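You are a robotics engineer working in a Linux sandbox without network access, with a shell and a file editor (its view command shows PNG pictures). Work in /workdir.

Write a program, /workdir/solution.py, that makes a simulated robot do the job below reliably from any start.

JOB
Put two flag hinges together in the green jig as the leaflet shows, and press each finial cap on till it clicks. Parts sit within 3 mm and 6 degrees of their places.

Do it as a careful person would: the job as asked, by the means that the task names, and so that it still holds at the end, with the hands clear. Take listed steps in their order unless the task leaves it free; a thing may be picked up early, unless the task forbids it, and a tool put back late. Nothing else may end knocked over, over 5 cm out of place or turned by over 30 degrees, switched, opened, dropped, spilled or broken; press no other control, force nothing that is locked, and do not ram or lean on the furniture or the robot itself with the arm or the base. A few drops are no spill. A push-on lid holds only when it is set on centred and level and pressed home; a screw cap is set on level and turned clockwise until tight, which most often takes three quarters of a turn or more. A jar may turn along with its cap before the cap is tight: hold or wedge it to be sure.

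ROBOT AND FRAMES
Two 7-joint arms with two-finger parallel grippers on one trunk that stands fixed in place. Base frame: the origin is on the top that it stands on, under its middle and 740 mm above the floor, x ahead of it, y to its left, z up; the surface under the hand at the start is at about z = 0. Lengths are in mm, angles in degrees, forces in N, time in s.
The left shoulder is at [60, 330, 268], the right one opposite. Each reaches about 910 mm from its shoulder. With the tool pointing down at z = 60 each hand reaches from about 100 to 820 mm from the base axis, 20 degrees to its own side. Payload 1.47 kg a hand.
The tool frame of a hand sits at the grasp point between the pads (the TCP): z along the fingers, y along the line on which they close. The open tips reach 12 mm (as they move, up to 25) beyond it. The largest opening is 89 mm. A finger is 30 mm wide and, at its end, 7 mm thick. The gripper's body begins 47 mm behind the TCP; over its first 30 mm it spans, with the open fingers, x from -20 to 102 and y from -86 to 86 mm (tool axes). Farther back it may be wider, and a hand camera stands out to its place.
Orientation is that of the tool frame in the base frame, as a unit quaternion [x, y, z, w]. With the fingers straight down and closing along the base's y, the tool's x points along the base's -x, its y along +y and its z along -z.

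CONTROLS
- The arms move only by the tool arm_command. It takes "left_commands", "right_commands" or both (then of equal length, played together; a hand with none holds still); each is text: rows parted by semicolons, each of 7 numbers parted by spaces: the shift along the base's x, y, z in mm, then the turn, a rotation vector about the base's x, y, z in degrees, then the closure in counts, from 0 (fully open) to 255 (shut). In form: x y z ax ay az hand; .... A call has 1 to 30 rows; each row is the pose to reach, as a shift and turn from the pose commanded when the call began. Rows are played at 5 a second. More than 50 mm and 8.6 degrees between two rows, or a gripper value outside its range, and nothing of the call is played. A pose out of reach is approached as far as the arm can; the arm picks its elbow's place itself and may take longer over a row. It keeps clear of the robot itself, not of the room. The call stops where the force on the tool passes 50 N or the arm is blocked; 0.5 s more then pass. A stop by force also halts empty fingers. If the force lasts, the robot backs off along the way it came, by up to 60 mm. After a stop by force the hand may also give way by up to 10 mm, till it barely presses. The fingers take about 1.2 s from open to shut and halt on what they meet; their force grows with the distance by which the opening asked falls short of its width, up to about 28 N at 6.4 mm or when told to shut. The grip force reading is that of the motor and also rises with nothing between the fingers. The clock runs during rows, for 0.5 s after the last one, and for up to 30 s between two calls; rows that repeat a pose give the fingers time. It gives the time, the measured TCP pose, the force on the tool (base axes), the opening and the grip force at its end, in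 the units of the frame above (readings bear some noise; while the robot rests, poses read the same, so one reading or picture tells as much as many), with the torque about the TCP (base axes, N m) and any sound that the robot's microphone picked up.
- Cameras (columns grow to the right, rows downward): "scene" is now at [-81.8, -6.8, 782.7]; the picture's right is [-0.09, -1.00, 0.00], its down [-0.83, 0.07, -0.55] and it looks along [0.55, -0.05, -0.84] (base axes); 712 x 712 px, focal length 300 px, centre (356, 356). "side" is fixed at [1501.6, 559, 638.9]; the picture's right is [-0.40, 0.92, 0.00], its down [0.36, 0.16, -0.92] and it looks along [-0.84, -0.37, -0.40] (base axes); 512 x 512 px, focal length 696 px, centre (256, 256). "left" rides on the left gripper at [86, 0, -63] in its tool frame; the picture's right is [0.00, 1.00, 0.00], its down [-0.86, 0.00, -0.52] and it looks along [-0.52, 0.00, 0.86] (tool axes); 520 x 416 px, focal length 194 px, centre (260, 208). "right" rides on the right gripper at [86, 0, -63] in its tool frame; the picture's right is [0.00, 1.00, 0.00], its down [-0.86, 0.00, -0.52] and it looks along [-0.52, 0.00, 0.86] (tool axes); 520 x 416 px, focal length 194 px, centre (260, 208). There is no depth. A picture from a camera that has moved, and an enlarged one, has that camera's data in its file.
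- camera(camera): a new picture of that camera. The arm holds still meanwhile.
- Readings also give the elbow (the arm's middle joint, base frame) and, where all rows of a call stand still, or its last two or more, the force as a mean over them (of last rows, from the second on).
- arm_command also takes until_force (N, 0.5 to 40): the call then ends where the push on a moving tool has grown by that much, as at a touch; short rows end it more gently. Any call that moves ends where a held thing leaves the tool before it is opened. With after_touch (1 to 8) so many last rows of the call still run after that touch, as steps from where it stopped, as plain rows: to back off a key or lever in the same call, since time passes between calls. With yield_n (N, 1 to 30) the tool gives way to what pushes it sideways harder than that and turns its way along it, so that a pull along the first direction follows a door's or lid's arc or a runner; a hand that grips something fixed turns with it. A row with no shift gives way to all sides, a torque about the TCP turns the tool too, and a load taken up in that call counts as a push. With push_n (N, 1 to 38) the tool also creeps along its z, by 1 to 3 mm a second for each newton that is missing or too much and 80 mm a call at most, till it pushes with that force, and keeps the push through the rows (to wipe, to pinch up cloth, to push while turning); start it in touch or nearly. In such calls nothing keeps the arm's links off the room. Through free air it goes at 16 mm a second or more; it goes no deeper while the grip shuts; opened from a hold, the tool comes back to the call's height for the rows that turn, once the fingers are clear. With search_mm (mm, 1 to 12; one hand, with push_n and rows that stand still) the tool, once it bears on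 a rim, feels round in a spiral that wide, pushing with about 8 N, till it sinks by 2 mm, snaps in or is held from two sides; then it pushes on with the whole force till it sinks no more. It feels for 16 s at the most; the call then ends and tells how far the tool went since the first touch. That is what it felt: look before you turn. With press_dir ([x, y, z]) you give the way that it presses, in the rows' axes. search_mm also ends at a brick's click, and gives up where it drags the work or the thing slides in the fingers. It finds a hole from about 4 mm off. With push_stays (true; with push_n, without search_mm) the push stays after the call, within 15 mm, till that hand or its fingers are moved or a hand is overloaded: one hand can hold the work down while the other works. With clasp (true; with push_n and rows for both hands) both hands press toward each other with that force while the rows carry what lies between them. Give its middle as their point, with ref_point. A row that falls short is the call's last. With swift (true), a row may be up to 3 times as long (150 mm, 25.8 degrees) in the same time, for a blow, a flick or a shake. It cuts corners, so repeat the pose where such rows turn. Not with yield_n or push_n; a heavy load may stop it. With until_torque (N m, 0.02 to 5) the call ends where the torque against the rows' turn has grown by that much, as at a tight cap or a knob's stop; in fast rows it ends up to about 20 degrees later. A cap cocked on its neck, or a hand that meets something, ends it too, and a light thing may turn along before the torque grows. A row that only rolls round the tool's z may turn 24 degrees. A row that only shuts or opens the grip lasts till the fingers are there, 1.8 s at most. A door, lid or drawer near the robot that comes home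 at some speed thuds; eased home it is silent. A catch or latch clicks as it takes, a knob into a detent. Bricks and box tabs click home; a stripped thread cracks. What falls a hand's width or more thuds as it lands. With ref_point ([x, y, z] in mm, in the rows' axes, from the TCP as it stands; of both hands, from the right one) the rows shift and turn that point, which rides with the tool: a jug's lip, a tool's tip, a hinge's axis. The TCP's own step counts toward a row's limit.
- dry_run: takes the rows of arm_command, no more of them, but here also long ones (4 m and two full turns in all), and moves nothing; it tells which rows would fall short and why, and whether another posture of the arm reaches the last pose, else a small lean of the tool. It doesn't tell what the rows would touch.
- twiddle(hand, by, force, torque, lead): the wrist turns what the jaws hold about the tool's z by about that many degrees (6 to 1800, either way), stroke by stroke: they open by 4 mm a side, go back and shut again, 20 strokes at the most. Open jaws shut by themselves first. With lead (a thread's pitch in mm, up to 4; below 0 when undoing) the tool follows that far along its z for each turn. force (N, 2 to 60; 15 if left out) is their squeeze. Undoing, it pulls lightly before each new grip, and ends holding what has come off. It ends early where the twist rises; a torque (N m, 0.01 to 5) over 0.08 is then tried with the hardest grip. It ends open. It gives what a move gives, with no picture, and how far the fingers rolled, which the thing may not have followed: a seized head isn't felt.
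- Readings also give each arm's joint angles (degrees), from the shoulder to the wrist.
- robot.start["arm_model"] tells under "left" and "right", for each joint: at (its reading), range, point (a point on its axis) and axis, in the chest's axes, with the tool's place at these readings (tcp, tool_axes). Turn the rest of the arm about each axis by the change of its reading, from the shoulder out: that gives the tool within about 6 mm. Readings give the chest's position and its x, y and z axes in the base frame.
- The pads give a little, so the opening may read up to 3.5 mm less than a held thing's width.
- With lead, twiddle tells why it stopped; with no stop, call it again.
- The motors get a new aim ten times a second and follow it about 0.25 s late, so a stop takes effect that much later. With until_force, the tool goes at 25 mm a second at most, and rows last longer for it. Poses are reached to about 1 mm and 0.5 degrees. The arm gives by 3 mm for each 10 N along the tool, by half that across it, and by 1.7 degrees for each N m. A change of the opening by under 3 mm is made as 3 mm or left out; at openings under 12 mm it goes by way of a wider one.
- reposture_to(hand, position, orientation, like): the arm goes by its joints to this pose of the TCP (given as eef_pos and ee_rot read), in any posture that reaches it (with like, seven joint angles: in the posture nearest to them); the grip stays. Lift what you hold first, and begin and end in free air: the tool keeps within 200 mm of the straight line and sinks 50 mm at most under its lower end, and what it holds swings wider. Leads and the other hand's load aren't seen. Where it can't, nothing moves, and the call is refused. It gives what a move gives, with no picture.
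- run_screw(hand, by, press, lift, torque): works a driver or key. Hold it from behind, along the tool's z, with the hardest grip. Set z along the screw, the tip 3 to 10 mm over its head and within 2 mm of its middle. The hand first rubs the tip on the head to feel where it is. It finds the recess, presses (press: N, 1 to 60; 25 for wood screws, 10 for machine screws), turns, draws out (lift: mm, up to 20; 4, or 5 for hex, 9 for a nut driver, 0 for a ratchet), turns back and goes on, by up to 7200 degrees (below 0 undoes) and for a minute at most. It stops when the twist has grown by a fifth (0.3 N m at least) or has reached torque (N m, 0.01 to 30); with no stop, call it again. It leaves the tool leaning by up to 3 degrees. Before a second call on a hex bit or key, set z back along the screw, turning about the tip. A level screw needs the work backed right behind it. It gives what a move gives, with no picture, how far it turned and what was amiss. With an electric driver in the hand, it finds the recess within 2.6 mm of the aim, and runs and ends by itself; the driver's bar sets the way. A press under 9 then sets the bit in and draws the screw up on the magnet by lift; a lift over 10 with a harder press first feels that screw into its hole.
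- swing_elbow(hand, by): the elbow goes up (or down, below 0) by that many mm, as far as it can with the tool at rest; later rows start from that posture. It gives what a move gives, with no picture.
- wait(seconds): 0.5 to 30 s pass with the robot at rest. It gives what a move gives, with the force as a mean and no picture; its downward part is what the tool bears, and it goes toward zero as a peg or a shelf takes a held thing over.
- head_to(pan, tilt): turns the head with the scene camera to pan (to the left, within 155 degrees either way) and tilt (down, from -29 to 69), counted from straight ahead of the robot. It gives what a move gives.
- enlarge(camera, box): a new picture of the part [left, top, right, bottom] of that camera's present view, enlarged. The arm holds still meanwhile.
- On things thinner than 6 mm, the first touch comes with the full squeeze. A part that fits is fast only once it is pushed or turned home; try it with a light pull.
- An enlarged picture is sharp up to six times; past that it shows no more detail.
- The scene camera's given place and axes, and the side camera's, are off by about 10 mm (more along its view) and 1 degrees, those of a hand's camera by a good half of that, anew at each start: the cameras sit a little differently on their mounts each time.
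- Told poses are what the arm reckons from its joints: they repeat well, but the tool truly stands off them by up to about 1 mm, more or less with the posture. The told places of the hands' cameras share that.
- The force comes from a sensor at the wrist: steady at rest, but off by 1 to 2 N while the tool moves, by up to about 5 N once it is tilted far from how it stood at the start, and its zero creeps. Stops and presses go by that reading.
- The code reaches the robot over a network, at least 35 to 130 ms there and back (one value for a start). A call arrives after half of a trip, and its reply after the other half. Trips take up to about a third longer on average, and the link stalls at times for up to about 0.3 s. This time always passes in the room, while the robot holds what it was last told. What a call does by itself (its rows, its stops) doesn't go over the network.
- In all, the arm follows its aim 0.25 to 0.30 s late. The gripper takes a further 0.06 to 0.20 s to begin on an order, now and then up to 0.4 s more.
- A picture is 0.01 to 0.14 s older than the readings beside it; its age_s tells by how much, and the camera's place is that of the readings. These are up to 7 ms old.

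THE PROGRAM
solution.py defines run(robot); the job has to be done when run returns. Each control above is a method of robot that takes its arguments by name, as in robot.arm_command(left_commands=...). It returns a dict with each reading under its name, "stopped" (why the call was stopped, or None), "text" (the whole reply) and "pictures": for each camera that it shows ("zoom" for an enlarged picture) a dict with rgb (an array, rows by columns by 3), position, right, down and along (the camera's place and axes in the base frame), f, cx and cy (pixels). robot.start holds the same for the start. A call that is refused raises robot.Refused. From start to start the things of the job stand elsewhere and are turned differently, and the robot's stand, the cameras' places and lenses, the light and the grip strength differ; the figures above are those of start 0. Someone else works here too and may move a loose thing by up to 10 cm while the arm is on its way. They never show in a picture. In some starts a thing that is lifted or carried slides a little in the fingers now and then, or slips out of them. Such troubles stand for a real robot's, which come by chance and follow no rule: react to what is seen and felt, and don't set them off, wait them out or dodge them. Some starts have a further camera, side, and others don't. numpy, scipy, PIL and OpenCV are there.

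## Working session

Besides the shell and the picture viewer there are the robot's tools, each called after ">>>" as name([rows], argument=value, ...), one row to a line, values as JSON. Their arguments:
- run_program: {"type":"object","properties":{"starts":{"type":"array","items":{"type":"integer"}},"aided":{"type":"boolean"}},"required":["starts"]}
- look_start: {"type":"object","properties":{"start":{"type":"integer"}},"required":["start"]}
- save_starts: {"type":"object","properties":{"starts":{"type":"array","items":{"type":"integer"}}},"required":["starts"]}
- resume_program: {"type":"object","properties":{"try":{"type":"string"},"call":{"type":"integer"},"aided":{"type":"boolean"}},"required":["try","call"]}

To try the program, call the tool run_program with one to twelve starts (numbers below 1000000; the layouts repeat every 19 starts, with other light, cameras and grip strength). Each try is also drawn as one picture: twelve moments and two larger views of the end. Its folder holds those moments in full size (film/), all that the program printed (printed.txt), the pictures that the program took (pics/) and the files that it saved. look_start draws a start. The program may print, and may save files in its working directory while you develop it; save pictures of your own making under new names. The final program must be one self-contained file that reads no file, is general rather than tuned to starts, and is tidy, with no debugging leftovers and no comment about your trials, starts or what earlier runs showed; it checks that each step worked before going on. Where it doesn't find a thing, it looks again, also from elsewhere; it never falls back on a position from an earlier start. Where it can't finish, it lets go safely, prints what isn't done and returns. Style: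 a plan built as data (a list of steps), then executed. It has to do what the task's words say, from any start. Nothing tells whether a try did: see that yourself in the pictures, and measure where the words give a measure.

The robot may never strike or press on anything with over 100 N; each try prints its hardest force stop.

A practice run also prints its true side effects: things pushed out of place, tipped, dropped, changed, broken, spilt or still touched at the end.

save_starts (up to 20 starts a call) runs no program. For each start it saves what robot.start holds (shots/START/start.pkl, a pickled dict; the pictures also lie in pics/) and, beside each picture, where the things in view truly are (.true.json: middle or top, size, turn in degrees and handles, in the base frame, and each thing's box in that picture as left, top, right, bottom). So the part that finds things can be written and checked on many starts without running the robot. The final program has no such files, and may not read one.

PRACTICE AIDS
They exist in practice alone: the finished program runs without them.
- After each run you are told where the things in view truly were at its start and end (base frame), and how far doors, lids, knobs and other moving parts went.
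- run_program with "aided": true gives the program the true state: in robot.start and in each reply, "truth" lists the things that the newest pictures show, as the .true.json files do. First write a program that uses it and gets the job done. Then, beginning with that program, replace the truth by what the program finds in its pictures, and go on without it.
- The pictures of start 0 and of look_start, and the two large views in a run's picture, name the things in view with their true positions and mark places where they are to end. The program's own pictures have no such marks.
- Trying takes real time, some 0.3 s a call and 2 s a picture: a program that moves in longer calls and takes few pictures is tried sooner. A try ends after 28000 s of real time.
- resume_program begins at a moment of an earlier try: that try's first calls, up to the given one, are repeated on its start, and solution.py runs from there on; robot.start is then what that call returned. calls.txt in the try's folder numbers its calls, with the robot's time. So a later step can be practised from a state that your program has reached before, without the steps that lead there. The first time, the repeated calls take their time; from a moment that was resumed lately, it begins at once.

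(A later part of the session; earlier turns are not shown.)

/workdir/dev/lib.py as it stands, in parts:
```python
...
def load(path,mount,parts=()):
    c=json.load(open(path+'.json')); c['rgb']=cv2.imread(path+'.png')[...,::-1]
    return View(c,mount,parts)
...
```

View /workdir/runs/042_start118/film.png

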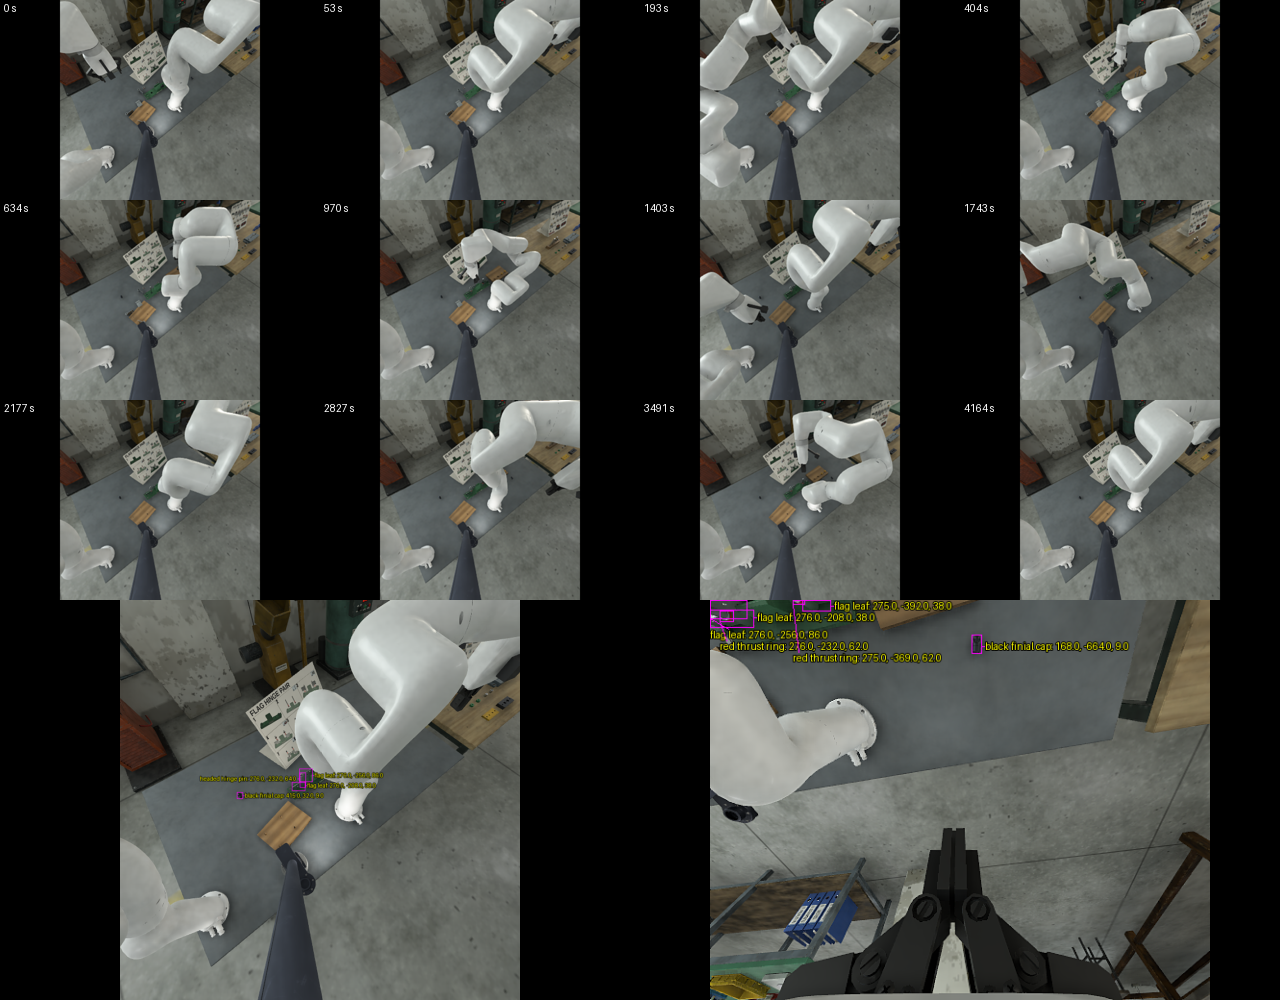

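```bash
cd /workdir && ls runs/042_start118/pics | head -6; cat runs/042_start118/pics/$(ls runs/042_start118/pics | grep json | sed -n 100p); echo; python3 - <<'E'
import json,glob,os
calls=[l.split() for l in open('/workdir/runs/042_start118/calls.txt')]
s=''
for c in calls[330:760]:
    s+={'reposture_to':'R','arm_command':'a','camera':'C','enlarge':'e','wait':'w','head_to':'H','dry_run':'d'}.get(c[3],'?')
    if int(c[0])%50==0: s+=f' <{c[0]} {c[1]}s\n'
print(s)
E
```

```text
000_left.json
000_left.png
000_right.json
000_right.png
000_scene.json
000_scene.png
{"position": [-4.6, -16.6, 456.7], "right": [0.0032, 0.9615, 0.2747], "down": [0.8485, -0.1478, 0.5081], "along": [0.5292, 0.2315, -0.8163], "f": 495.9, "cx": 269.0, "cy": 423.2, "age_s": 0.116}
aaReeaaaaeaRRRRRReae <350 906.2s
aaaaReeaaaaeaReaeaaaaReeaaaaaeaReaeaaaaRRRRReeeeRe <400 1007.6s
ReReReReReReaRRRRRRReaeaaaaaaRRRRRRRRRRRRRRReeeReR <450 1119.5s
eeReReReReReReReeReReRRReReRReeRReReReReReReReReRR <500 1264.2s
eReReReReReRReeeReReeReReReReReReReReeReReRRReReRe <550 1405.4s
ReRRRReRRRReRRReReReReRRRReReReRReReReeReReReReRee <600 1550.7s
ReReeeReReReReReReRRRReReReeeReeReeeReReeReReRRReR <650 1681.6s
eeReReReReReReReReReReRRRRRReReReReReReRRReRRReReR <700 1825.9s
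eRRRReReRReeeReeReReRReeReeRReeReReReReReeReRReRRR <750 1957.4s
eeeReReeeR
```

```bash
cd /workdir && cat src/p6_motion.py
```

```text
# ---------------------------------------------------------------- moving clear of things

SPARE = 22.0            # the room that a hand keeps on its way through the air
HIGH = 500.0            # a TCP height from which a hand overlooks all that stands on the table


@lru_cache(maxsize=64)
def hand_cloud(gap):
    return Cloud(*hand_points(gap))


def hand_points(gap):
    fingers = np.concatenate([carry(at, FINGER.skin(5)) for at in finger_frames(gap)])
    return (fingers, 0.0), (gripper_shape(gap).skin(10), 4.0), (BRACKET, 2.0)


class Mover:
    """Finds postures and ways that keep an arm clear of the things on the bench, and goes them."""

    def __init__(self, rig, bench):
        self.rig, self.bench = rig, bench
        self.working = list(rig.arms)                           # the arms that are not parked
        self.parked = {arm: arm.body() for arm in rig.arms}     # each arm where it rests
        self.balked = None                                      # the arm whose last way was cut short
        self.trails = {arm: [] for arm in rig.arms}             # the postures that each came by, the latest first
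        self.random = np.random.default_rng(0)
        swept = Shape(1).tube(118, -55, 60).tube(70, -110, 0)   # by a shoulder as it turns
        self.shoulders = {arm: obstacle(swept, pose(arm.chain.shoulder)) for arm in rig.arms}

    def obstacles(self, arm):
        """All that is in this arm's way while the other one is parked."""
        return [*TRUNK, HEAD, *self.parked[self.rig.other(arm)], *self.bench.things]

    def hand_room(self, arm, cloud, poses, enough):
        return cloud.room(np.asarray(poses), [self.shoulders[arm], *self.obstacles(arm)], enough)

    def link_room(self, arm, joints):
        """The room round beads all along the arm, for each posture."""
        spine = arm.chain.spine(joints)
        beads = np.concatenate([spine[:1], *(spine[:-1] + np.diff(spine, axis=0) * k / 3 for k in (1, 2, 3))])
        return np.minimum(clearance(beads, self.obstacles(arm), 100), 100).T - LINK_RADIUS

    def stop_room(self, arm, joints):
        """The least room round an arm that swings to each posture.

        The robot turns the shoulder as it likes where the upper arm is upright, or the wrist is over the shoulder.
        """
        room = self.link_room(arm, joints).min(1)
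        slack = np.interp(np.abs(joints[:, 1:2]), (3, 5, 9), (35, 15, 0)) * [1, 0, -1, 0, 0, 0, 0]
        loose = slack[:, 0] > 0
        for way in (-1, 1) if loose.any() else ():
            room[loose] = np.minimum(room[loose], self.link_room(arm, (joints + way * slack)[loose]).min(1) + 10)
        return np.minimum(room, np.linalg.norm(arm.chain.to_wrist(joints), axis=1) - 110)

    def postures(self, arm, poses, costs):
        """Those poses that the arm can take, the cheapest first: pose, joints and cost."""
        within = np.linalg.norm(poses[:, :3] @ [0, 0, -247, 1] - arm.chain.shoulder, axis=1) < 720
        poses, costs = poses[within], costs[within]
        if not len(poses):
            return
        for swings in ((0,), (-45, 45), (-85, 85)):
            every = np.concatenate([poses] * len(swings))
            joints, reached = arm.chain.solve(every, np.concatenate([arm.chain.seeds(poses, s) for s in swings]))
            if not reached.any():
                continue
            every, joints = every[reached], joints[reached]
            room, inward = self.stop_room(arm, joints), arm.chain.facing(joints)
            margin = np.minimum(joints - arm.chain.low, arm.chain.high - joints).min(1)
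            total = (np.tile(costs, len(swings))[reached] + np.abs(joints - arm.joints).max(1) / 120
                     + np.abs(joints[:, 2]) / 30 + np.maximum(15 - margin, 0) / 8 + np.maximum(35 - room, 0) / 10
                     + np.maximum(inward - 85, 0) / 3)
            for i in np.argsort(total):
                if room[i] > 14 and inward[i] < 120:
                    yield every[i], joints[i], total[i]

    def follow(self, arm, poses, joints):
        """The postures for poses near one that the arm takes with these joints; None if one is out of reach."""
        found, reached = arm.chain.solve(np.asarray(poses), np.tile(joints, (len(poses), 1)))
        good = reached.all() and np.abs(found - joints).max() < 60 and self.stop_room(arm, found).min() > 10
        return found if good else None

    def is_clear(self, arm, cloud, stops):
        """Whether the way by the joints through these postures is clear."""
        if len(stops) > 2 and self.stop_room(arm, np.array(stops[1:-1])).min() < 10:
            return False
        joints = np.concatenate([np.linspace(a, b, int((np.abs(b - a) / [2, 2, 2, 2, 4, 4, 6]).max()) + 2)
                                 for a, b in zip(stops, stops[1:])])
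        room = self.link_room(arm, joints)
        if (room < np.minimum(np.minimum(room[0], room[-1]) - 2, SPARE)).any():
            return False
        poses = arm.chain.forward(joints)[0]
        gone = np.cumsum(np.linalg.norm(np.diff(poses[:, :3, 3], axis=0, prepend=poses[:1, :3, 3]), axis=1))
        room = self.hand_room(arm, cloud, poses, SPARE + 10)
        first, last = (min(0.7 * end, end - 1) for end in room[[0, -1]])
        return (room >= np.minimum(np.minimum(first + 0.1 * gone, last + 0.1 * (gone[-1] - gone)), SPARE)).all()

    @staticmethod
    def raised(arm, joints, height, stiff=2):
        """A posture like this one with the hand at least so high, drawn in where it has to be."""
        at = arm.chain.forward(joints[None])[0][0]
        if at[2, 3] > height - 20:
            return []
        inward = unit((arm.chain.shoulder - at[:3, 3]) * [1, 1, 0])
        poses = np.array([pose((height - at[2, 3]) * Z + drawn * inward) @ at for drawn in (0, 50, -50, 120, -120)])
        found, reached = arm.chain.solve(poses, np.tile(joints, (len(poses), 1)), stiff)
        return list(found[reached][:1])

    @staticmethod
    def upright(facing, roll):
        """The posture that faces so many degrees inward with the hand high, drawn in and pointing down."""
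        return np.array([np.clip(facing, -160, 90), -34, 0, 111, 0, 103, roll])

    def ways(self, arm, start, goal):
        """Ways from one posture to another, the lowest first."""
        for height in (0, 150, 200, 250, 320, 390, 460):
            up, down = self.raised(arm, start, height), self.raised(arm, goal, height)
            if up or down or not height:
                yield [start, *up, *down, goal]
        for first, last in itertools.product((0, 250, 400), repeat=2):
            up, down = self.raised(arm, start, first), self.raised(arm, goal, last)
            over = [self.upright(arm.chain.facing(joints[None])[0], joints[6]) for joints in (start, goal)]
            yield [start, *up, *over, *down, goal]

    def is_open(self, arm, joints):
        """Whether one of the usual ways leads out of a posture into the open."""
        ways = self.ways(arm, joints, self.upright(20, joints[6]))
        return any(self.is_clear(arm, hand_cloud(30), way) for way in itertools.islice(ways, 7))

    def detour(self, arm, cloud, start, goal):
        """Grows clear ways out of two postures at random, low ones first, till two join; None if they do not."""
        random, trees = self.random, ([[start]], [[goal]])
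        for joints in self.trails[arm][:12]:
            if self.is_clear(arm, cloud, [trees[0][-1][-1], joints]):
                trees[0].append([*trees[0][-1], joints])
        top = arm.chain.forward(np.array([start, goal]))[0][:, 2, 3].max()
        for side, ceiling in zip(itertools.cycle((0, 1)), np.linspace(250, 800, 1500)):
            mine, others = trees[side], trees[1 - side]
            way, other = mine[random.integers(len(mine))], others[random.integers(len(others))]
            step = random.uniform(0, 0.6) * (other[-1] - way[-1]) + random.normal(0, [14, 14, 5, 14, 20, 20, 30])
            joints = np.clip(way[-1] + random.uniform(0.3, 1) * step, arm.chain.low, arm.chain.high)
            at = arm.chain.forward(joints[None])[0]
            if (at[0, 2, 3] < max(ceiling, top) and self.stop_room(arm, joints[None])[0] > SPARE
                    and self.hand_room(arm, cloud, at, SPARE + 11)[0] > SPARE + 10
                    and self.is_clear(arm, cloud, [way[-1], joints])):
                count = next(i for i, stop in enumerate(way, 1) if self.is_clear(arm, cloud, [stop, joints]))
                mine.append([*way[:count], joints])
                other = min(others, key=lambda other: np.abs(other[-1] - joints).max())
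                if self.is_clear(arm, cloud, [joints, other[-1]]):
                    return (mine[-1] + other[::-1])[::1 - 2 * side]
        return None

    def hop(self, arm, joints, target=None):
        """Swings to a posture; where the robot refuses that, by shorter swings, or at last gently along a line."""
        target = arm.chain.forward(joints[None])[0][0] if target is None else target
        size = np.abs(joints - arm.joints)
        stopped = REFUSED if size[0] > 80 else arm.swing(joints, target)
        if stopped == REFUSED and size.max() > 16:
            self.hop(arm, (arm.joints + joints) / 2)
            if np.abs(joints - arm.joints).max() < 0.8 * size.max():
                return self.hop(arm, joints, target)
        elif stopped == REFUSED:
            stopped = arm.line(target, until_force=8) or distance(arm.at, target) > 10 and "it fell short"
            log("LINE instead", stopped)
        if stopped:
            raise Trouble(f"the {arm.side} arm stopped on its way: {stopped}")

    def go(self, arm, target, joints):
        """Takes the hand through the air to a pose, in about this posture."""
        groups = list(hand_points(round(arm.gap)))
        if arm.load:
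            groups.append((carry(arm.load.at, arm.load.shape.skin(8)), 0.0))
        cloud = Cloud(*groups)
        usual = () if self.balked is arm else self.ways(arm, arm.joints, joints)
        stops = next((way for way in usual if self.is_clear(arm, cloud, way)), None)
        stops = stops or self.detour(arm, cloud, arm.joints, joints)
        self.balked = arm if stops else None
        if not stops:
            raise Trouble(f"the {arm.side} arm has no clear way")
        self.trails[arm] = [*stops[-2::-1], *self.trails[arm]]
        for stop in stops[1:-1]:
            self.hop(arm, stop)
        self.hop(arm, joints, target)
        self.balked = None

    def take_posture(self, arm, joints):
        self.go(arm, arm.chain.forward(joints[None])[0][0], joints)

    def roll(self, arm, angle):
        """Turns the last joint alone."""
        if abs(angle - arm.joints[6]) > 10:
            self.take_posture(arm, np.append(arm.joints[:6], angle))

    def rise(self, arm):
        """Lifts a hand over all that may stand on the table, with no turn of the shoulder."""
        for joints in self.raised(arm, arm.joints, HIGH, stiff=0):
            self.take_posture(arm, joints)
        self.parked[arm] = arm.body()

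    def park(self, arm):
        """Rests an arm high up, turned as far to its own side as there is room."""
        if arm not in self.working:
            return
        needed = min(self.link_room(arm, arm.joints[None]).min(), SPARE)
        for facing in (-100, -75, -50, -30, -10, 10):
            joints = self.upright(facing, np.clip(arm.joints[6], -90, 90))
            with suppress(Trouble):
                if self.link_room(arm, joints[None]).min() >= needed:
                    self.take_posture(arm, joints)
                    break
        self.working.remove(arm)
        self.parked[arm] = arm.body()

    def travel(self, arm, target, joints):
        """Parks the other arm and takes this one to a pose."""
        self.park(self.rig.other(arm))
        self.working = [arm]
        self.go(arm, target, joints)

    def lookouts(self, arm, point, away, shun):
        """Poses from which the hand's camera sees a point from so far, with what each costs."""
        sights = [(turn(Z, azimuth) @ turn(Y, lean))[:3, 2] for lean, count in ((0, 1), (18, 6), (34, 8), (50, 10))
                  for azimuth in np.arange(count) * 360 / count]
        poses, costs = [], []
        for sight in sights:
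            eye = point + away * sight
            ring = point + 30 * sight + 25 * np.array([X, -X, Y, -Y, 0 * X])
            hidden = np.any([thing.hides(ring, eye) for thing in self.obstacles(arm)], 0).mean()
            stale = sum(angle_between(sight, old - point) < 20 for old in shun)
            for spin in range(0, 360, 45):
                poses.append(frame(eye, -sight, turn(Z, spin)[:3, 0]) @ turn(Y, 8) @ pose(-arm.camera[:3, 3]))
                costs.append(angle_between(sight, Z) / 10 + 12 * hidden + 6 * stale)
        poses, costs = np.array(poses), np.array(costs)
        clear = self.hand_room(arm, hand_cloud(round(arm.gap)), poses, SPARE + 1) > SPARE
        return poses[clear], costs[clear] + 3 * (arm not in self.working)

    def face(self, point, away, shun=(), arms=()):
        """Brings a hand's camera to bear on a point, if it can from elsewhere than the eyes to shun."""
        options = [(cost, arm, target, joints) for arm in arms or self.rig.arms for target, joints, cost in
                   itertools.islice(self.postures(arm, *self.lookouts(arm, point, away, shun)), 2)]
        for _, arm, target, joints in sorted(options, key=lambda option: option[0]):
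            with suppress(Trouble):
                self.travel(arm, target, joints)
                return arm
        raise Trouble("no camera can be brought to bear on the place")
```

```bash
cd /workdir && python3 - <<'E'
import json,glob,os,re
import numpy as np
from PIL import Image, ImageDraw
d='/workdir/runs/042_start118/'
calls=[l.split() for l in open(d+'calls.txt')]
pc=[c for c in calls if c[3] in('camera','enlarge','head_to')]
fs=sorted(glob.glob(d+'pics/*.json'),key=lambda f:int(os.path.basename(f).split('_')[0]))
print(len(pc),len(fs),[os.path.basename(f) for f in fs[:12]])
fs=[f for f in fs if not os.path.basename(f).startswith('000')]
sel=[]
for c,f in zip(pc,fs):
    if 330<=int(c[0])<=452:
        j=json.load(open(f)); print(c[0],c[1],os.path.basename(f),j['position'],np.round(j['along'],2)); sel.append((c[0],f))
W=220
im=Image.new('RGB',(W*7,W*((len(sel)+6)//7)))
for i,(n,f) in enumerate(sel):
    p=Image.open(f[:-4]+'png').convert('RGB'); p.thumbnail((W,W)); ImageDraw.Draw(p).text((2,2),n,fill='yellow'); im.paste(p,(W*(i%7),W*(i//7)))
im.save('/workdir/dev/v.png')
E
```

```text
628 632 ['000_left.json', '000_scene.json', '000_side.json', '000_right.json', '004_left.json', '007_zoom.json', '008_zoom.json', '010_zoom.json', '011_zoom.json', '013_right.json', '016_zoom.json', '017_zoom.json']
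334 872.1 374_zoom.json [336.6, -293.0, 265.3] [-0.37  0.36 -0.86]
335 872.3 375_zoom.json [336.6, -293.0, 265.1] [-0.37  0.36 -0.86]
340 884.5 380_zoom.json [337.0, -292.0, 246.6] [-0.37  0.36 -0.86]
348 903.1 388_zoom.json [477.5, -366.5, 146.9] [-0.8   0.07 -0.6 ]
350 906.2 390_zoom.json [455.6, -365.2, 91.5] [-0.8   0.07 -0.6 ]
356 915.0 397_zoom.json [389.8, -399.5, 226.2] [-0.78  0.21 -0.59]
357 915.1 398_zoom.json [389.9, -399.4, 226.3] [-0.78  0.21 -0.59]
362 926.8 403_zoom.json [409.6, -405.0, 205.1] [-0.78  0.2  -0.59]
365 934.5 406_zoom.json [224.8, 110.8, 209.3] [ 0.01 -0.52 -0.85]
367 937.7 408_zoom.json [225.9, 106.8, 149.7] [ 0.01 -0.52 -0.85]
373 947.9 414_zoom.json [274.9, -179.2, 285.7] [-0.   -0.52 -0.86]
374 948.0 415_zoom.json [275.0, -179.3, 285.8] [-0.   -0.52 -0.86]
380 961.5 421_zoom.json [274.8, -178.7, 276.4] [ 0.   -0.52 -0.86]
383 972.8 425_zoom.json [269.8, 101.6, 110.3] [-0.05 -0.93 -0.36]
385 976.0 427_zoom.json [263.7, 63.6, 64.7] [-0.05 -0.93 -0.36]
395 1004.8 438_zoom.json [385.0, -29.4, 480.6] [-0.    0.39 -0.92]
396 1005.0 439_zoom.json [384.8, -29.5, 480.5] [ 0.    0.39 -0.92]
397 1005.1 440_zoom.json [384.8, -29.5, 480.5] [ 0.    0.39 -0.92]
398 1005.3 441_zoom.json [384.8, -29.4, 480.5] [ 0.    0.39 -0.92]
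400 1007.6 443_zoom.json [384.9, -292.6, 399.4] [ 0.3   0.72 -0.62]
402 1020.5 445_zoom.json [381.6, -7.7, 296.0] [-0.    0.39 -0.92]
404 1023.0 448_zoom.json [495.4, -122.2, 246.9] [-0.3   0.72 -0.62]
406 1028.2 450_zoom.json [414.2, 30.4, 298.9] [ 0.    0.39 -0.92]
408 1029.9 452_zoom.json [529.9, -84.9, 249.1] [-0.3   0.72 -0.62]
410 1034.7 454_zoom.json [414.5, 28.9, 299.4] [ 0.    0.39 -0.92]
412 1036.4 456_zoom.json [529.6, -86.2, 249.2] [-0.29  0.73 -0.62]
421 1060.0 465_zoom.json [364.6, -96.1, 191.8] [ 0.06  0.36 -0.93]
423 1064.1 467_zoom.json [375.8, -48.5, 155.4] [ 0.06  0.36 -0.93]
445 1109.7 490_zoom.json [343.0, 90.0, 480.2] [-0.39 -0.   -0.92]
446 1109.8 491_zoom.json [343.1, 89.9, 480.1] [-0.39 -0.   -0.92]
447 1110.0 492_zoom.json [343.2, 89.8, 480.0] [-0.39 -0.   -0.92]
449 1112.4 494_zoom.json [529.2, 275.8, 399.5] [-0.59 -0.59 -0.54]
451 1119.6 496_zoom.json [342.0, 294.9, 479.9] [-0.27 -0.28 -0.92]
452 1120.9 497_zoom.json [342.3, 295.0, 479.9] [-0.28 -0.28 -0.92]
```

View /workdir/dev/v.png

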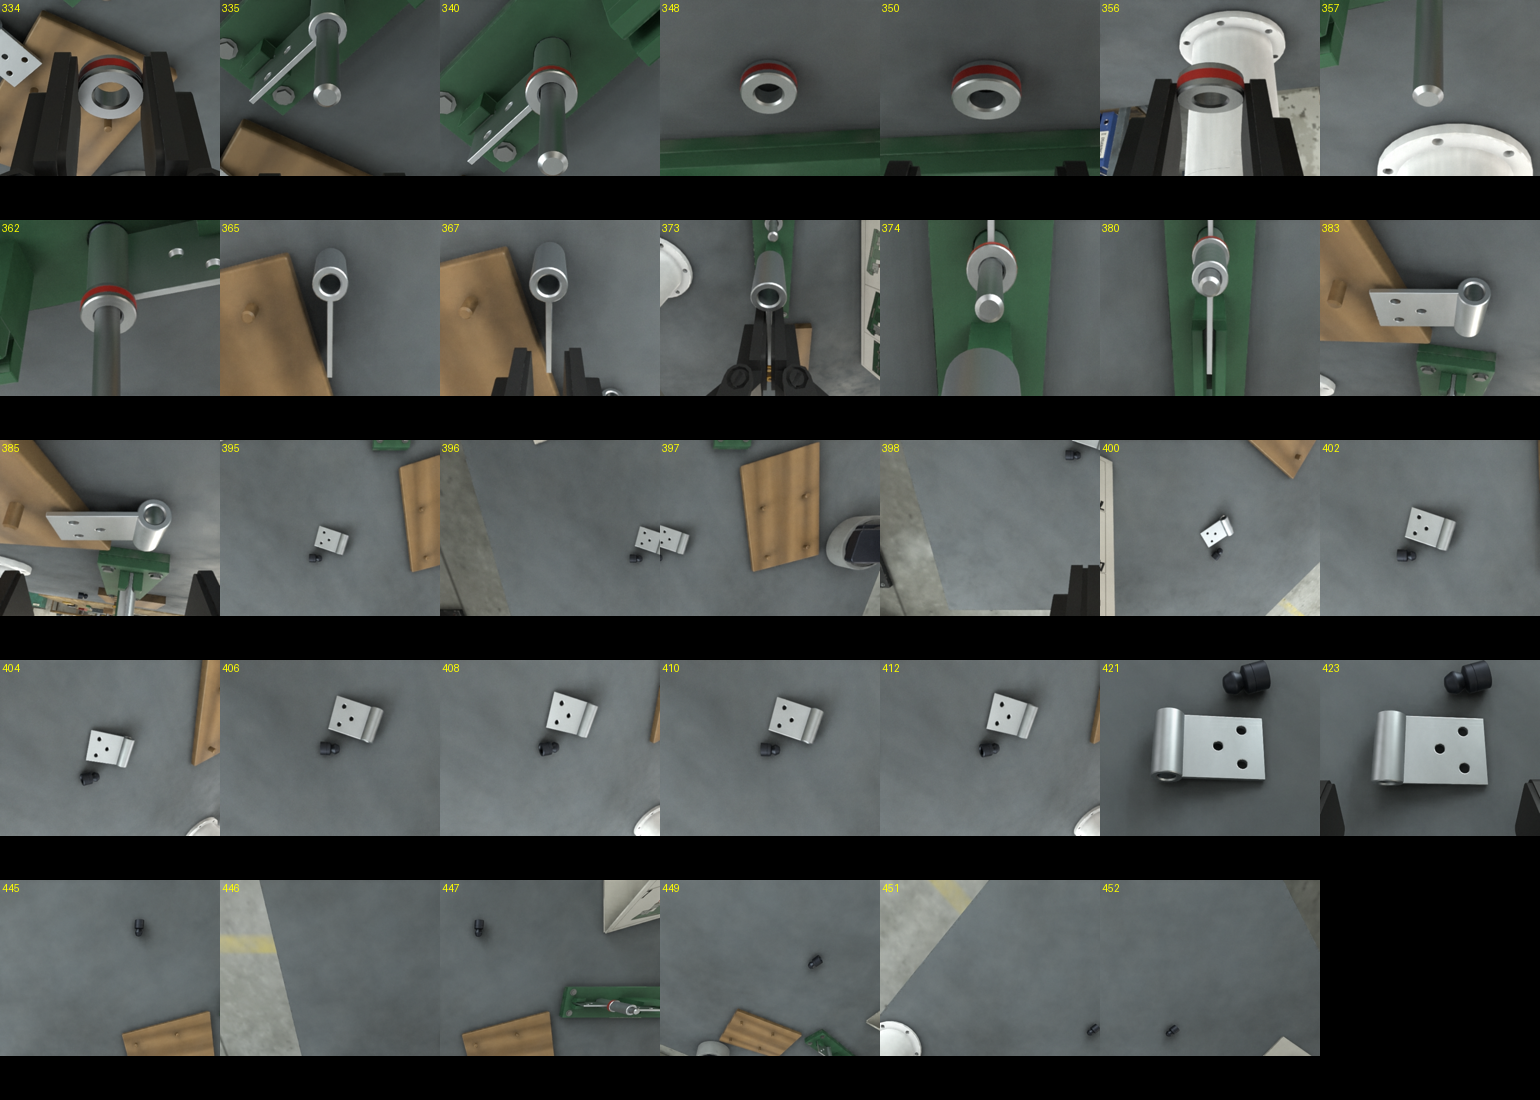

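```bash
cd /workdir && cat src/p8_planning.py
```

```text
# ---------------------------------------------------------------- choosing grips and routes

MOST_TILT = 62.0        # of the tool from straight down
STAND_OFF = 100.0       # how far back along the tool a hand begins and ends its work on a part
ENTRY = 12.0            # how far over its goal a part begins to go straight down
SIGHTING = 45.0         # how far back from there the hand looks at the goal
AWKWARD = 10.0          # the cost of a stance from which it is worth looking further
CORNERED = 30.0         # what it costs to put a part down where an arm gets only by a detour
SPINS = np.array([turn(Z, angle) for angle in range(0, 360, 15)])


@dataclass(eq=False)
class Pinch:
    """Two opposite sides of a part that the pads can bear on, in a frame whose y axis joins them."""
    at: np.ndarray
    width: float
    sides: tuple            # for each pad, the points (x, z) that it should cover
    least: float            # the share of them that gives a hold
    cost: float = 0.0
    walls: tuple = ()       # planes (normal, height) in the part's frame that the fingers must stay over
    skim: float = 1.0       # how far the fingers stay over what the part lies on
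    sure: bool = True       # it holds the part truly enough for a seat


@dataclass(eq=False)
class Grip:
    at: np.ndarray          # the tool in the part's frame
    pinch: Pinch
    opening: float
    cost: float = 0.0
    skims: bool = False     # the fingertips have to feel for the top under the part


@dataclass
class Stance:
    at: np.ndarray
    joints: np.ndarray
    cost: float


@dataclass
class Goal:
    """Where a part is to go: any of some poses, which differ by a turn about the vertical."""
    poses: np.ndarray
    floor: float            # the fingers stay over this height
    depth: float = 0.0      # how far the part slides down a pin or into a socket

    def nearest(self, at):
        return self.poses[np.argmax(self.poses[:, :3, :3].reshape(-1, 9) @ at[:3, :3].ravel())]


@dataclass
class Transfer:
    arm: Arm
    part: Thing
    grip: Grip
    pick: Stance
    put: Stance
    goal: Goal
    cost: float

    @property
    def end(self):
        return self.put.at @ inverse(self.grip.at)


def cheapest(transfers):
    return min(filter(None, transfers), key=lambda transfer: transfer.cost, default=None)


def across(width, z0, z1, least, **more):
    return Pinch(np.eye(4), width, (grid((0,), np.linspace(z0, z1, 12)),) * 2, least, **more)


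def end_to_end(slope, z0=-12, z1=12, least=0.03):
    """From a leaf's barrel to the end of its flag, at a slope that keeps the finger at the flag the lower one."""
    drop, length = 56 * np.sin(np.radians(slope)), np.arange(z0, z1 + 1)
    sides = grid((0,), length), grid(drop + np.array([-1, 0, 1]), length)
    return Pinch(turn(Z, slope - 90) @ shift(y=23.4), 64.8, sides, least, 6.0, skim=0.2, sure=False)


def by_flag(middle, cost):
    return Pinch(np.eye(4), 3, (grid(middle + np.arange(-10, 11, 4), np.arange(5, 20, 3)),) * 2, 0.3, cost, ((X, 12),))


def by_barrel(angle):
    """Across the top of a leaf's barrel, turned by some degrees so that a finger comes into the angle of the flag."""
    at = turn(Z, angle)
    return Pinch(at, 18, (grid((0,), np.arange(10, 20)),) * 2, 0.6, 8.0, ((-at[:3, 0], -6),), sure=False)


def by_ends(kind, points, cost):
    return Pinch(turn(X, 90), kind.height, (points,) * 2, 0.6, cost, sure=False)


def rim_to_ball(angle):
    """From the rim of a lying cap to its ball, at some degrees to its axis."""
    at = turn(X, 90 + angle)
    rim, ball = carry(inverse(at), [(0, np.copysign(8.85, angle), -14), 6.5 * Z + 7 * at[:3, 1]])
    sides = tuple(grid((-2, 2), z + np.array([-2, 2])) for z in (rim[2], ball[2]))
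    return Pinch(at @ shift(y=(rim + ball)[1] / 2), round(ball[1] - rim[1], 1), sides, 0.6, 6.0, sure=False)


PINCHES = {PIN: [across(10, 16, 50, 0.25), across(10, 10, 22, 0.35, cost=4, skim=0.2)],
           LEAF: [by_flag(32, 0), by_flag(54, 3), across(18, 12, 19, 0.6, cost=4), *map(end_to_end, (-5, 0, 5)),
                  end_to_end(0, 9, 19, 0.6), *map(by_barrel, (-35, 35)), by_ends(LEAF, grid((-7, 7, 14), (-2, 2)), 2),
                  *(by_ends(LEAF, grid((-4, 4), (rim,)), 6) for rim in (-7.3, 7.3))],
           RING: [across(22, -3.5, 3.5, 0.4)],
           WASHER: [across(22, -2, 2, 0.3, skim=0.2)],
           CAP: [across(18, -13.5, -0.5, 0.35), by_ends(CAP, grid((-2, 2), (-2, 2)), 4),
                 across(15, 4, 10, 0.75, cost=5, walls=((Z, 1.5),), sure=False), *map(rim_to_ball, (-45, -25, 25, 45))]}


@lru_cache(maxsize=None)
def holds_of(pinch, side, lean):
    """The tool's pose over a pinch, the shifts of it that give a hold, and what each costs, the best first."""
    offsets = grid(np.arange(-16, 16.1), np.arange(-18, 6.1, 0.25))
    centre, axes = np.concatenate(pinch.sides).mean(0), turn(Z, side) @ turn(Y, lean)
    covered = []
    for points in pinch.sides:
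        x, z = (((points - centre) @ axes[:3:2, :3:2]) + offsets[:, None]).transpose(2, 0, 1)
        covered.append(np.clip(np.minimum(15 - np.abs(x), -1.42 - z) / 1.5, 0, 1).mean(1))
    hold = np.minimum(*covered)
    offsets, hold = offsets[hold >= pinch.least], hold[hold >= pinch.least]
    costs = pinch.cost + 3 * pinch.least / hold + (offsets[:, 0] / 14) ** 2 + np.abs(offsets[:, 1] + 6) / 100
    shifts = np.column_stack([-offsets[:, 0], 0 * hold, -offsets[:, 1] - finger_reach(pinch.width)])
    return pinch.at @ shift(centre[0], 0, centre[1]) @ axes, shifts[np.argsort(costs)], np.sort(costs)


def grips_of(pinch, ends, asides):
    """The grips by a pinch that keep the fingers over the floor (normal, height) at both ends of a transfer.

    They hold the part at various depths, and at least as far from the middle of the pads as the asides tell.
    """
    if max(abs(pinch.at[:3, 1] @ normal) for normal, _ in ends) > 0.45:
        return
    tips = np.concatenate([carry(at, solid.corners) for at in finger_frames(pinch.width) for solid in FINGER.solids])
    for side, lean in itertools.product((0, 180), np.arange(0, 360, 7.5)):
        along = (pinch.at @ turn(Z, side) @ turn(Y, lean))[:3, 2]
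        tilts = np.array([angle_between(-along, normal) for normal, _ in ends])
        if tilts.max() > MOST_TILT:
            continue
        tool, shifts, costs = holds_of(pinch, side, lean)
        room = [(carry(tool, tips) @ normal).min() + shifts @ (normal @ tool[:3, :3]) - height
                for normal, height in (*ends, *pinch.walls)]
        allowed = [(room[0] >= pinch.skim + rise) & (np.min(room[1:], 0) >= 0) & (shifts[:, 0] * aside >= aside ** 2)
                   for rise, aside in itertools.product((-4, 0, 2.5, 5, 9, 12, 16), asides)]
        for best, (spare, cost) in itertools.product({np.argmax(ok) for ok in allowed if ok.any()}, ((11, 0), (5, 3))):
            cost += costs[best] + (tilts / 15 + (tilts / 30) ** 2).sum()
            yield Grip(tool @ pose(shifts[best]), pinch, max(pinch.width + spare, 12), cost, 0 < room[0][best] < 0.9)


def backed(at, by):
    return at @ shift(z=-by)


def lifted(at, by):
    return shift(z=by) @ at


def way_out(at, depth):
    """From where a part is gripped, so deep on a pin, to where the hand is free to swing."""
    free = lifted(at, depth + 20)
    return [free, backed(free, STAND_OFF - 20)]


def way_in(at, depth):
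    """The poses from which a hand looks at the goal, and from which it goes straight down."""
    entry = lifted(at, depth + ENTRY)
    return [backed(entry, SIGHTING), entry]


def either_way_up(kind, at):
    return [at, at @ turn(X, 180)][:1 + kind.reversible]


def put_down_as(part):
    """The attitudes in which to put a part down; a small one at last also tipped, so that it settles by itself."""
    kind, up = part.kind, part.at[2, :3]
    rests = kind.rests[1:2] if kind in (PIN, CAP) else kind.rests if kind is LEAF else kind.rests[:1]
    rests = [at for rest in rests for at in either_way_up(kind, rest)]
    tipped = [at @ turn(np.cross(up, at[2, :3]), 30) for at in rests if angle_between(up, at[2, :3]) > 25]
    return [over_origin(kind, at) for at in rests + tipped * (kind in (RING, WASHER, CAP))]


def settled(part):
    """A part as it comes to rest when it is let go on the table."""
    flat = part.placed(squared_up(part, 35))
    return flat.placed(lifted(flat.at, -flat.lowest))


@lru_cache(maxsize=64)
def closing_cloud(width, opening):
    return Cloud(hand_points(width)[0], *hand_points(opening))


class Planner:
    """Works out which arm takes a part, how, and by way of which stops."""

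    def __init__(self, mover):
        self.mover, self.rig, self.bench = mover, mover.rig, mover.bench
        self.failures = []      # the tool's poses at which gripping or putting down did not work

    def stance(self, arm, part, grip, poses, carrying):
        """The best of these tool poses at which to grip or let go; carrying gives the way of the full hand from it."""
        cloud = closing_cloud(grip.pinch.width, grip.opening)
        with self.bench.supposing(without=[part]):
            poses = poses[self.mover.hand_room(arm, cloud, poses, 1) > -0.6]
            if not len(poses):
                return None
            near, wide = (self.mover.hand_room(arm, cloud, lifted(poses, by), by) for by in (3, 10))
            failed = sum((np.abs(poses - failure)[:, :3] < [0.2, 0.2, 0.2, 8]).all((1, 2)) for failure in self.failures)
            crowded = np.interp(cloud.room(poses, KEPT_FREE, 0), (-40, -4, -1), (80, 10, 0))
            costs = 2 * (3 - near) + 0.15 * (10 - wide) + 8 * failed ** 2 + crowded
            load = Cloud((carry(inverse(grip.at), part.shape.skin(8)), 0.0))
            for at, joints, cost in itertools.islice(self.mover.postures(arm, poses[near > 0.8], costs[near > 0.8]), 5):
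                stops = [at, *carrying(at)]
                full = [between(a, b, 12) for a, b in zip(stops, stops[1:])]
                sweep = [*full[0], *full[1], *between(at, backed(at, STAND_OFF), 12)]
                if (self.mover.hand_room(arm, cloud, sweep, 1).min() > 0.5
                        and self.mover.hand_room(arm, load, full[1], 3).min() > 2
                        and self.mover.follow(arm, sweep, joints) is not None):
                    passage = self.mover.hand_room(arm, cloud, between(backed(at, 3), backed(at, 12), 1.5), 3).min()
                    return Stance(at, joints, cost + 2 * (3 - passage))
        return None

    def putting(self, arm, part, grip, goal):
        return self.stance(arm, part, grip, goal.poses @ grip.at, lambda at: way_in(at, goal.depth)[::-1])

    def pressing(self, cap):
        """The arm and the stance that put the shut fingertips on a cap's ball, as upright as can be."""
        for tilt in (0, 8, -8, 16, -16, 24):
            grip = Grip(backed(shift(z=CAP.height / 2) @ turn(Y, 180 + tilt), finger_reach(0)), across(0, 0, 0, 0), 0)
            stances = [(arm, self.putting(arm, cap, grip, Goal(cap.at @ SPINS, 0))) for arm in self.rig.arms]
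            if any(stance for _, stance in stances):
                return min(stances, key=lambda entry: entry[1].cost if entry[1] else np.inf)
        raise Trouble("no hand can get on top of the cap")

    def picks(self, part, goal):
        """The grips that suit both a part's attitude and the goal's, the best first, and their stances."""
        up, goal_up, depth = part.at[2, :3], goal.poses[0, 2, :3], self.bench.depth_on_pin(part)
        ends = (up, part.lowest - part.at[2, 3]), (goal_up, goal.floor - goal.poses[0, 2, 3])
        spins = SPINS if part.kind.round and abs(up[2]) > 0.99 else SPINS[:1]
        asides = (0, -8, 8, -12, 12) if len(spins) == 1 and self.bench.is_hemmed_in(part) else (0,)
        grips = [grip for pinch in PINCHES[part.kind] if pinch.sure or not goal.depth
                 for grip in grips_of(pinch, ends, asides) if len(spins) == 1 or grip.at[1, 1] > 0]

        @lru_cache(maxsize=None)
        def pick(grip, arm):
            return self.stance(arm, part, grip, part.at @ spins @ grip.at, lambda at: way_out(at, depth))

        return sorted(grips, key=lambda grip: grip.cost), pick

    def arms_for(self, *points):
        return [arm for arm in self.rig.arms
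                if all(np.linalg.norm(point - arm.chain.shoulder) < 930 for point in points)]

    def transfer(self, part, goal, picks):
        """The best way to take a part to a goal in one grip, or None."""
        best, (grips, pick_of) = None, picks
        for grip, arm in itertools.product(grips, self.arms_for(part.middle, goal.poses[0, :3, 3])):
            if best and grip.cost > min(best.cost - 2, max(best.grip.cost + 6, best.cost - 10)):
                break
            pick = pick_of(grip, arm)
            put = pick and self.putting(arm, part, grip, goal)
            if put:
                hidden = part.kind is LEAF and goal.depth > 0 and inverse(grip.at)[0, 3] < -12
                cost = grip.cost + pick.cost + put.cost + 6 * hidden + (arm not in self.mover.working)
                if not best or cost < best.cost:
                    best = Transfer(arm, part, grip, pick, put, goal, cost)
        return best

    def free_spots(self, part):
        """Places on the table with room to put a part down and take it again, the best first."""
        spots = carry(self.bench.jig.at, grid(np.arange(-420, 421, 30), np.arange(-270, 271, 30), (0,)))
        others = [*self.bench.besides(part), *TRUNK]
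        feet = np.concatenate([carry(thing.at, thing.shape.skin(20)) for thing in others])
        table = cv2.convexHull(feet[feet[:, 2] < 3, :2].astype(np.float32))
        beyond = np.array([-cv2.pointPolygonTest(table, tuple(spot[:2]), True) for spot in spots])
        room = np.min([thing.clearance(spots + z * Z) for thing in others for z in (8, 90)], 0)
        reach = np.abs([np.linalg.norm((spots - arm.chain.shoulder)[:, :2], axis=1) - 450 for arm in self.rig.arms])
        way = sum(np.linalg.norm(spots - thing.middle, axis=1) for thing in (part, self.bench.jig))
        costs = (np.maximum(130 - room, 0) / 15 + np.maximum(beyond, 0) / 12 + reach.min(0) / 100
                 + np.minimum(reach.max(0), 300) / 150 + way / 300)
        spots = spots[np.argsort(costs)][room[np.argsort(costs)] > 55]
        for _ in range(6):
            if len(spots):
                yield spots[0]
                spots = spots[np.linalg.norm(spots - spots[0], axis=1) > 110]

    def stops(self, part):
        """Transfers that set a part down on free spots."""
        for rest in put_down_as(part):
            picks = self.picks(part, Goal(rest[None], 0.2))
            headings = [SPINS] if part.kind.round and abs(rest[2, 2]) > 0.99 else [SPINS[i::12] for i in (0, 6, 3, 9)]
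            for spot, spins in itertools.product(self.free_spots(part), headings):
                transfer = self.transfer(part, Goal(pose(spot) @ spins @ rest, 0.2), picks)
                if transfer:
                    yield transfer

    def is_cornered(self, arm, stance):
        """Whether an arm gets to a stance only by a detour."""
        joints = self.mover.follow(arm, [backed(stance.at, STAND_OFF)], stance.joints)
        return joints is None or not self.mover.is_open(arm, joints[0])

    def route(self, part, goal, hops):
        """The first of so many transfers that take a part to its goal, with the cost of them all; or None."""
        if hops == 1:
            goals = [replace(goal, poses=poses) for poses in either_way_up(part.kind, goal.poses)]
            return cheapest(self.transfer(part, one, self.picks(part, one)) for one in goals)
        best, to_beat = None, np.inf
        for first in itertools.islice(self.stops(part), 12):
            moved = settled(part.placed(first.end))
            with self.bench.supposing(without=[part], also=[moved]):
                rest = first.cost < to_beat and self.route(moved, goal, hops - 1)
            if rest and (self.is_cornered(first.arm, first.put) or self.is_cornered(rest.arm, rest.pick)):
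                best = cheapest([best, replace(first, cost=first.cost + rest.cost + CORNERED)])
            elif rest:
                best, to_beat = cheapest([best, replace(first, cost=first.cost + rest.cost)]), first.cost - 4
                if max(first.pick.cost, first.put.cost) < AWKWARD:
                    break
        return best
```

```bash
cd /workdir && cat dev/lib.py | head -70; cat dev/e_plan.py; grep -n "table\|TABLE" src/p4_finding.py src/p7_looking.py src/p2_shapes.py | head -40
```

```text
import glob,json,pickle,sys,os,time
for _f in sorted(glob.glob('/workdir/src/p*.py')): exec(compile(open(_f).read(),_f,'exec'))
exec(open('/workdir/dev/rec.py').read())
np.set_printoptions(precision=2,suppress=True,linewidth=170)
def load(path,mount,parts=()):
    c=json.load(open(path+'.json')); c['rgb']=cv2.imread(path+'.png')[...,::-1]
    return View(c,mount,parts)
def draw(view,things,others=(),k=1,gamma=.8,label=None):
    im=cv2.resize(view.rgb[...,::-1],None,fx=k,fy=k,interpolation=cv2.INTER_CUBIC); im=(255*(im/255.)**gamma).astype(np.uint8)
    for t in things:
        P,px,n,w=view.outline(t,view.screens(t,[*things,*others]))
        if not len(px): continue
        m,tr=view.misfit(px,n,1.0)
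        for p,a,b in zip(px,m,tr):
            q=((p+.5)*k-.5)
            cv2.circle(im,(int(q[0]*16),int(q[1]*16)),14,(0,255,0) if b>.5 and abs(a)<1 else (0,0,255),-1,cv2.LINE_AA,4)
    if label: cv2.putText(im,label,(4,14),0,.5,(0,255,255),1)
    return im
def sheet(ims,cols,out='/workdir/dev/v.png'):
    H=max(i.shape[0] for i in ims);W=max(i.shape[1] for i in ims)
    ims=[np.pad(i,((0,H-i.shape[0]),(0,W-i.shape[1]),(0,0))) for i in ims]
    while len(ims)%cols: ims.append(ims[0]*0)
    cv2.imwrite(out,np.vstack([np.hstack(ims[i:i+cols]) for i in range(0,len(ims),cols)]))
def six(T): return np.r_[T[:3,3],Rotation.from_matrix(T[:3,:3]).as_rotvec(degrees=True)]
def fitdims(views,thing,build,dims,free,blur=1.0,others=()):
    "one Gauss-Newton step on the named dimensions"
    A=[];B=[];W=[]
    sh=build(**dims); sh2=[build(**{**dims,k:dims[k]+1e-4}) for k in free]
    for v in views:
        eye=carry(inverse(thing.at),v.eye)
        P,T,seen=sh.edges(eye); P=carry(thing.at,P);T=T@thing.at[:3,:3].T
        seen&=v.sees(P,others)
        if not seen.any(): continue
        px=v.project(P[seen]); n=unit(v.project(P[seen]+.1*T[seen])-px)[:,::-1]*[1,-1]
        m,tr=v.misfit(px,n,blur)
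        A.append(np.stack([((v.project(carry(thing.at,s.edges(eye)[0][seen]))-px)*n).sum(1)/1e-4 for s in sh2],1));B.append(m);W.append(tr)
    A,B,W=map(np.concatenate,(A,B,W))
    d=np.linalg.solve((A.T*W)@A+np.eye(len(free))*1.,(A.T*W)@B)
    for k,x in zip(free,d): dims[k]+=x
    thing.shape=build(**dims)
    return np.sqrt((W*B*B).sum()/W.sum())
def show(d): print({k:round(float(v),2) for k,v in d.items()})
def truth_of(s):
    out={}
    for f in glob.glob(f'/workdir/shots/{s%19}/pics/*.true.json')+glob.glob(f'/workdir/shots/{s%19+19}/pics/*.true.json'):
        j=json.load(open(f))
        for t in (j if isinstance(j,list) else j['things']): out[(t['name'],*np.round(np.array(t['centre'])/3))]=t
    return list(out.values())
def records(d):
    f=open(d+'/rec.pkl','rb'); start=pickle.load(f); R=[]
    while True:
        try: R.append(pickle.load(f))
        except EOFError: return start,R
def unslim(r): return {**r,'pictures':{k:{**p,'rgb':cv2.imdecode(p['rgb'],1)} for k,p in r.get('pictures',{}).items()}}
class Fake:
    class Refused(Exception): pass
    def __init__(s,start): s.start=start
def views_of(d,want=None):
    "rig and {call number: View (with .arm,.tool,.gap,.truth,.joints)}"
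    start,R=records(d); rig=Rig(Fake(start)); V={}; n=start.get('first',0)
    for name,kw,r in R:
        if isinstance(r,str): continue
        n+=1
        if name in('camera','enlarge'):
            if want is not None and n not in want: continue
            arm={a.side:a for a in rig.arms}.get(kw['camera'])
            v=View(list(unslim(r)['pictures'].values())[0],arm.mount if arm else Mount(),rig.bodies() if arm else ())
            v.arm=arm; v.truth=r.get('truth'); v.n=n; v.whole=name=='camera'
            if arm: v.tool=arm.at; v.gap=arm.gap; v.joints=arm.joints
            V[n]=v
exec(open('/workdir/dev/lib.py').read())
def offline(s):
    for d in sorted(glob.glob('/workdir/runs/*_start*'))[::-1]:
        if int(d.split('start')[-1])%19!=s: continue
        for f in sorted(glob.glob(d+'/state_*.pkl'),key=lambda x:int(x.split('_')[-1][:-4])):
            if pickle.load(open(f,'rb'))['extra'] in(2,3) or '/012_' in f:
                F=Fitter(Fake(pickle.load(open(d+'/rec.pkl','rb')))); load_state(F,f)
                for a in F.rig.arms:
                    q=F.mover.upright(-100.,0); at=a.chain.forward(q[None])[0][0]
                    F.rig.readings.update({a.side+'_joint angles':q,a.side+'_eef_pos':at[:3,3],a.side+'_ee_rot':Rotation.from_matrix(at[:3,:3]).as_quat()}); F.mover.parked[a]=a.body()
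                return F
def pretend(F):
    def carry_out(t,seat=None):
        print(f'{t.arm.side[0]}:{t.part.kind.name[-4:]}{"" if t.goal.depth else "*%g"%t.grip.pinch.width}/{t.cost:.0f}',end=' ',flush=True); t.part.at=t.end; t.part.at=squared_up(t.part,1)
        if t.goal.depth: F.bench.mounted[seat]=t.part
    F.carry_out=carry_out
if __name__=='__main__':
  for s in map(int,sys.argv[1:]):
    F=offline(s); pretend(F); print(s,end=': '); t0=time.time()
    try:
        F.make_room()
        for seat in SEATS: F.mount(seat)
    except Trouble as e: print('FAIL',e,end=' ')
    print('%.0fs'%(time.time()-t0))
src/p4_finding.py:12:    """Poses on the table for rows of x, y and heading."""
src/p4_finding.py:72:    """The pose in this attitude with the part's middle over the origin and its lowest point on the table."""
src/p4_finding.py:192:    """What is known of the things on the table."""
src/p4_finding.py:266:        """How far a part has to go along a downward way to meet the table, and each top that lies in its way."""
src/p4_finding.py:277:        """Moves a part by up to so many mm on along a downward way, or back, to rest on the table or a top."""
src/p4_finding.py:281:        """A fallen pin as it lies across the table and the tops under it."""
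```

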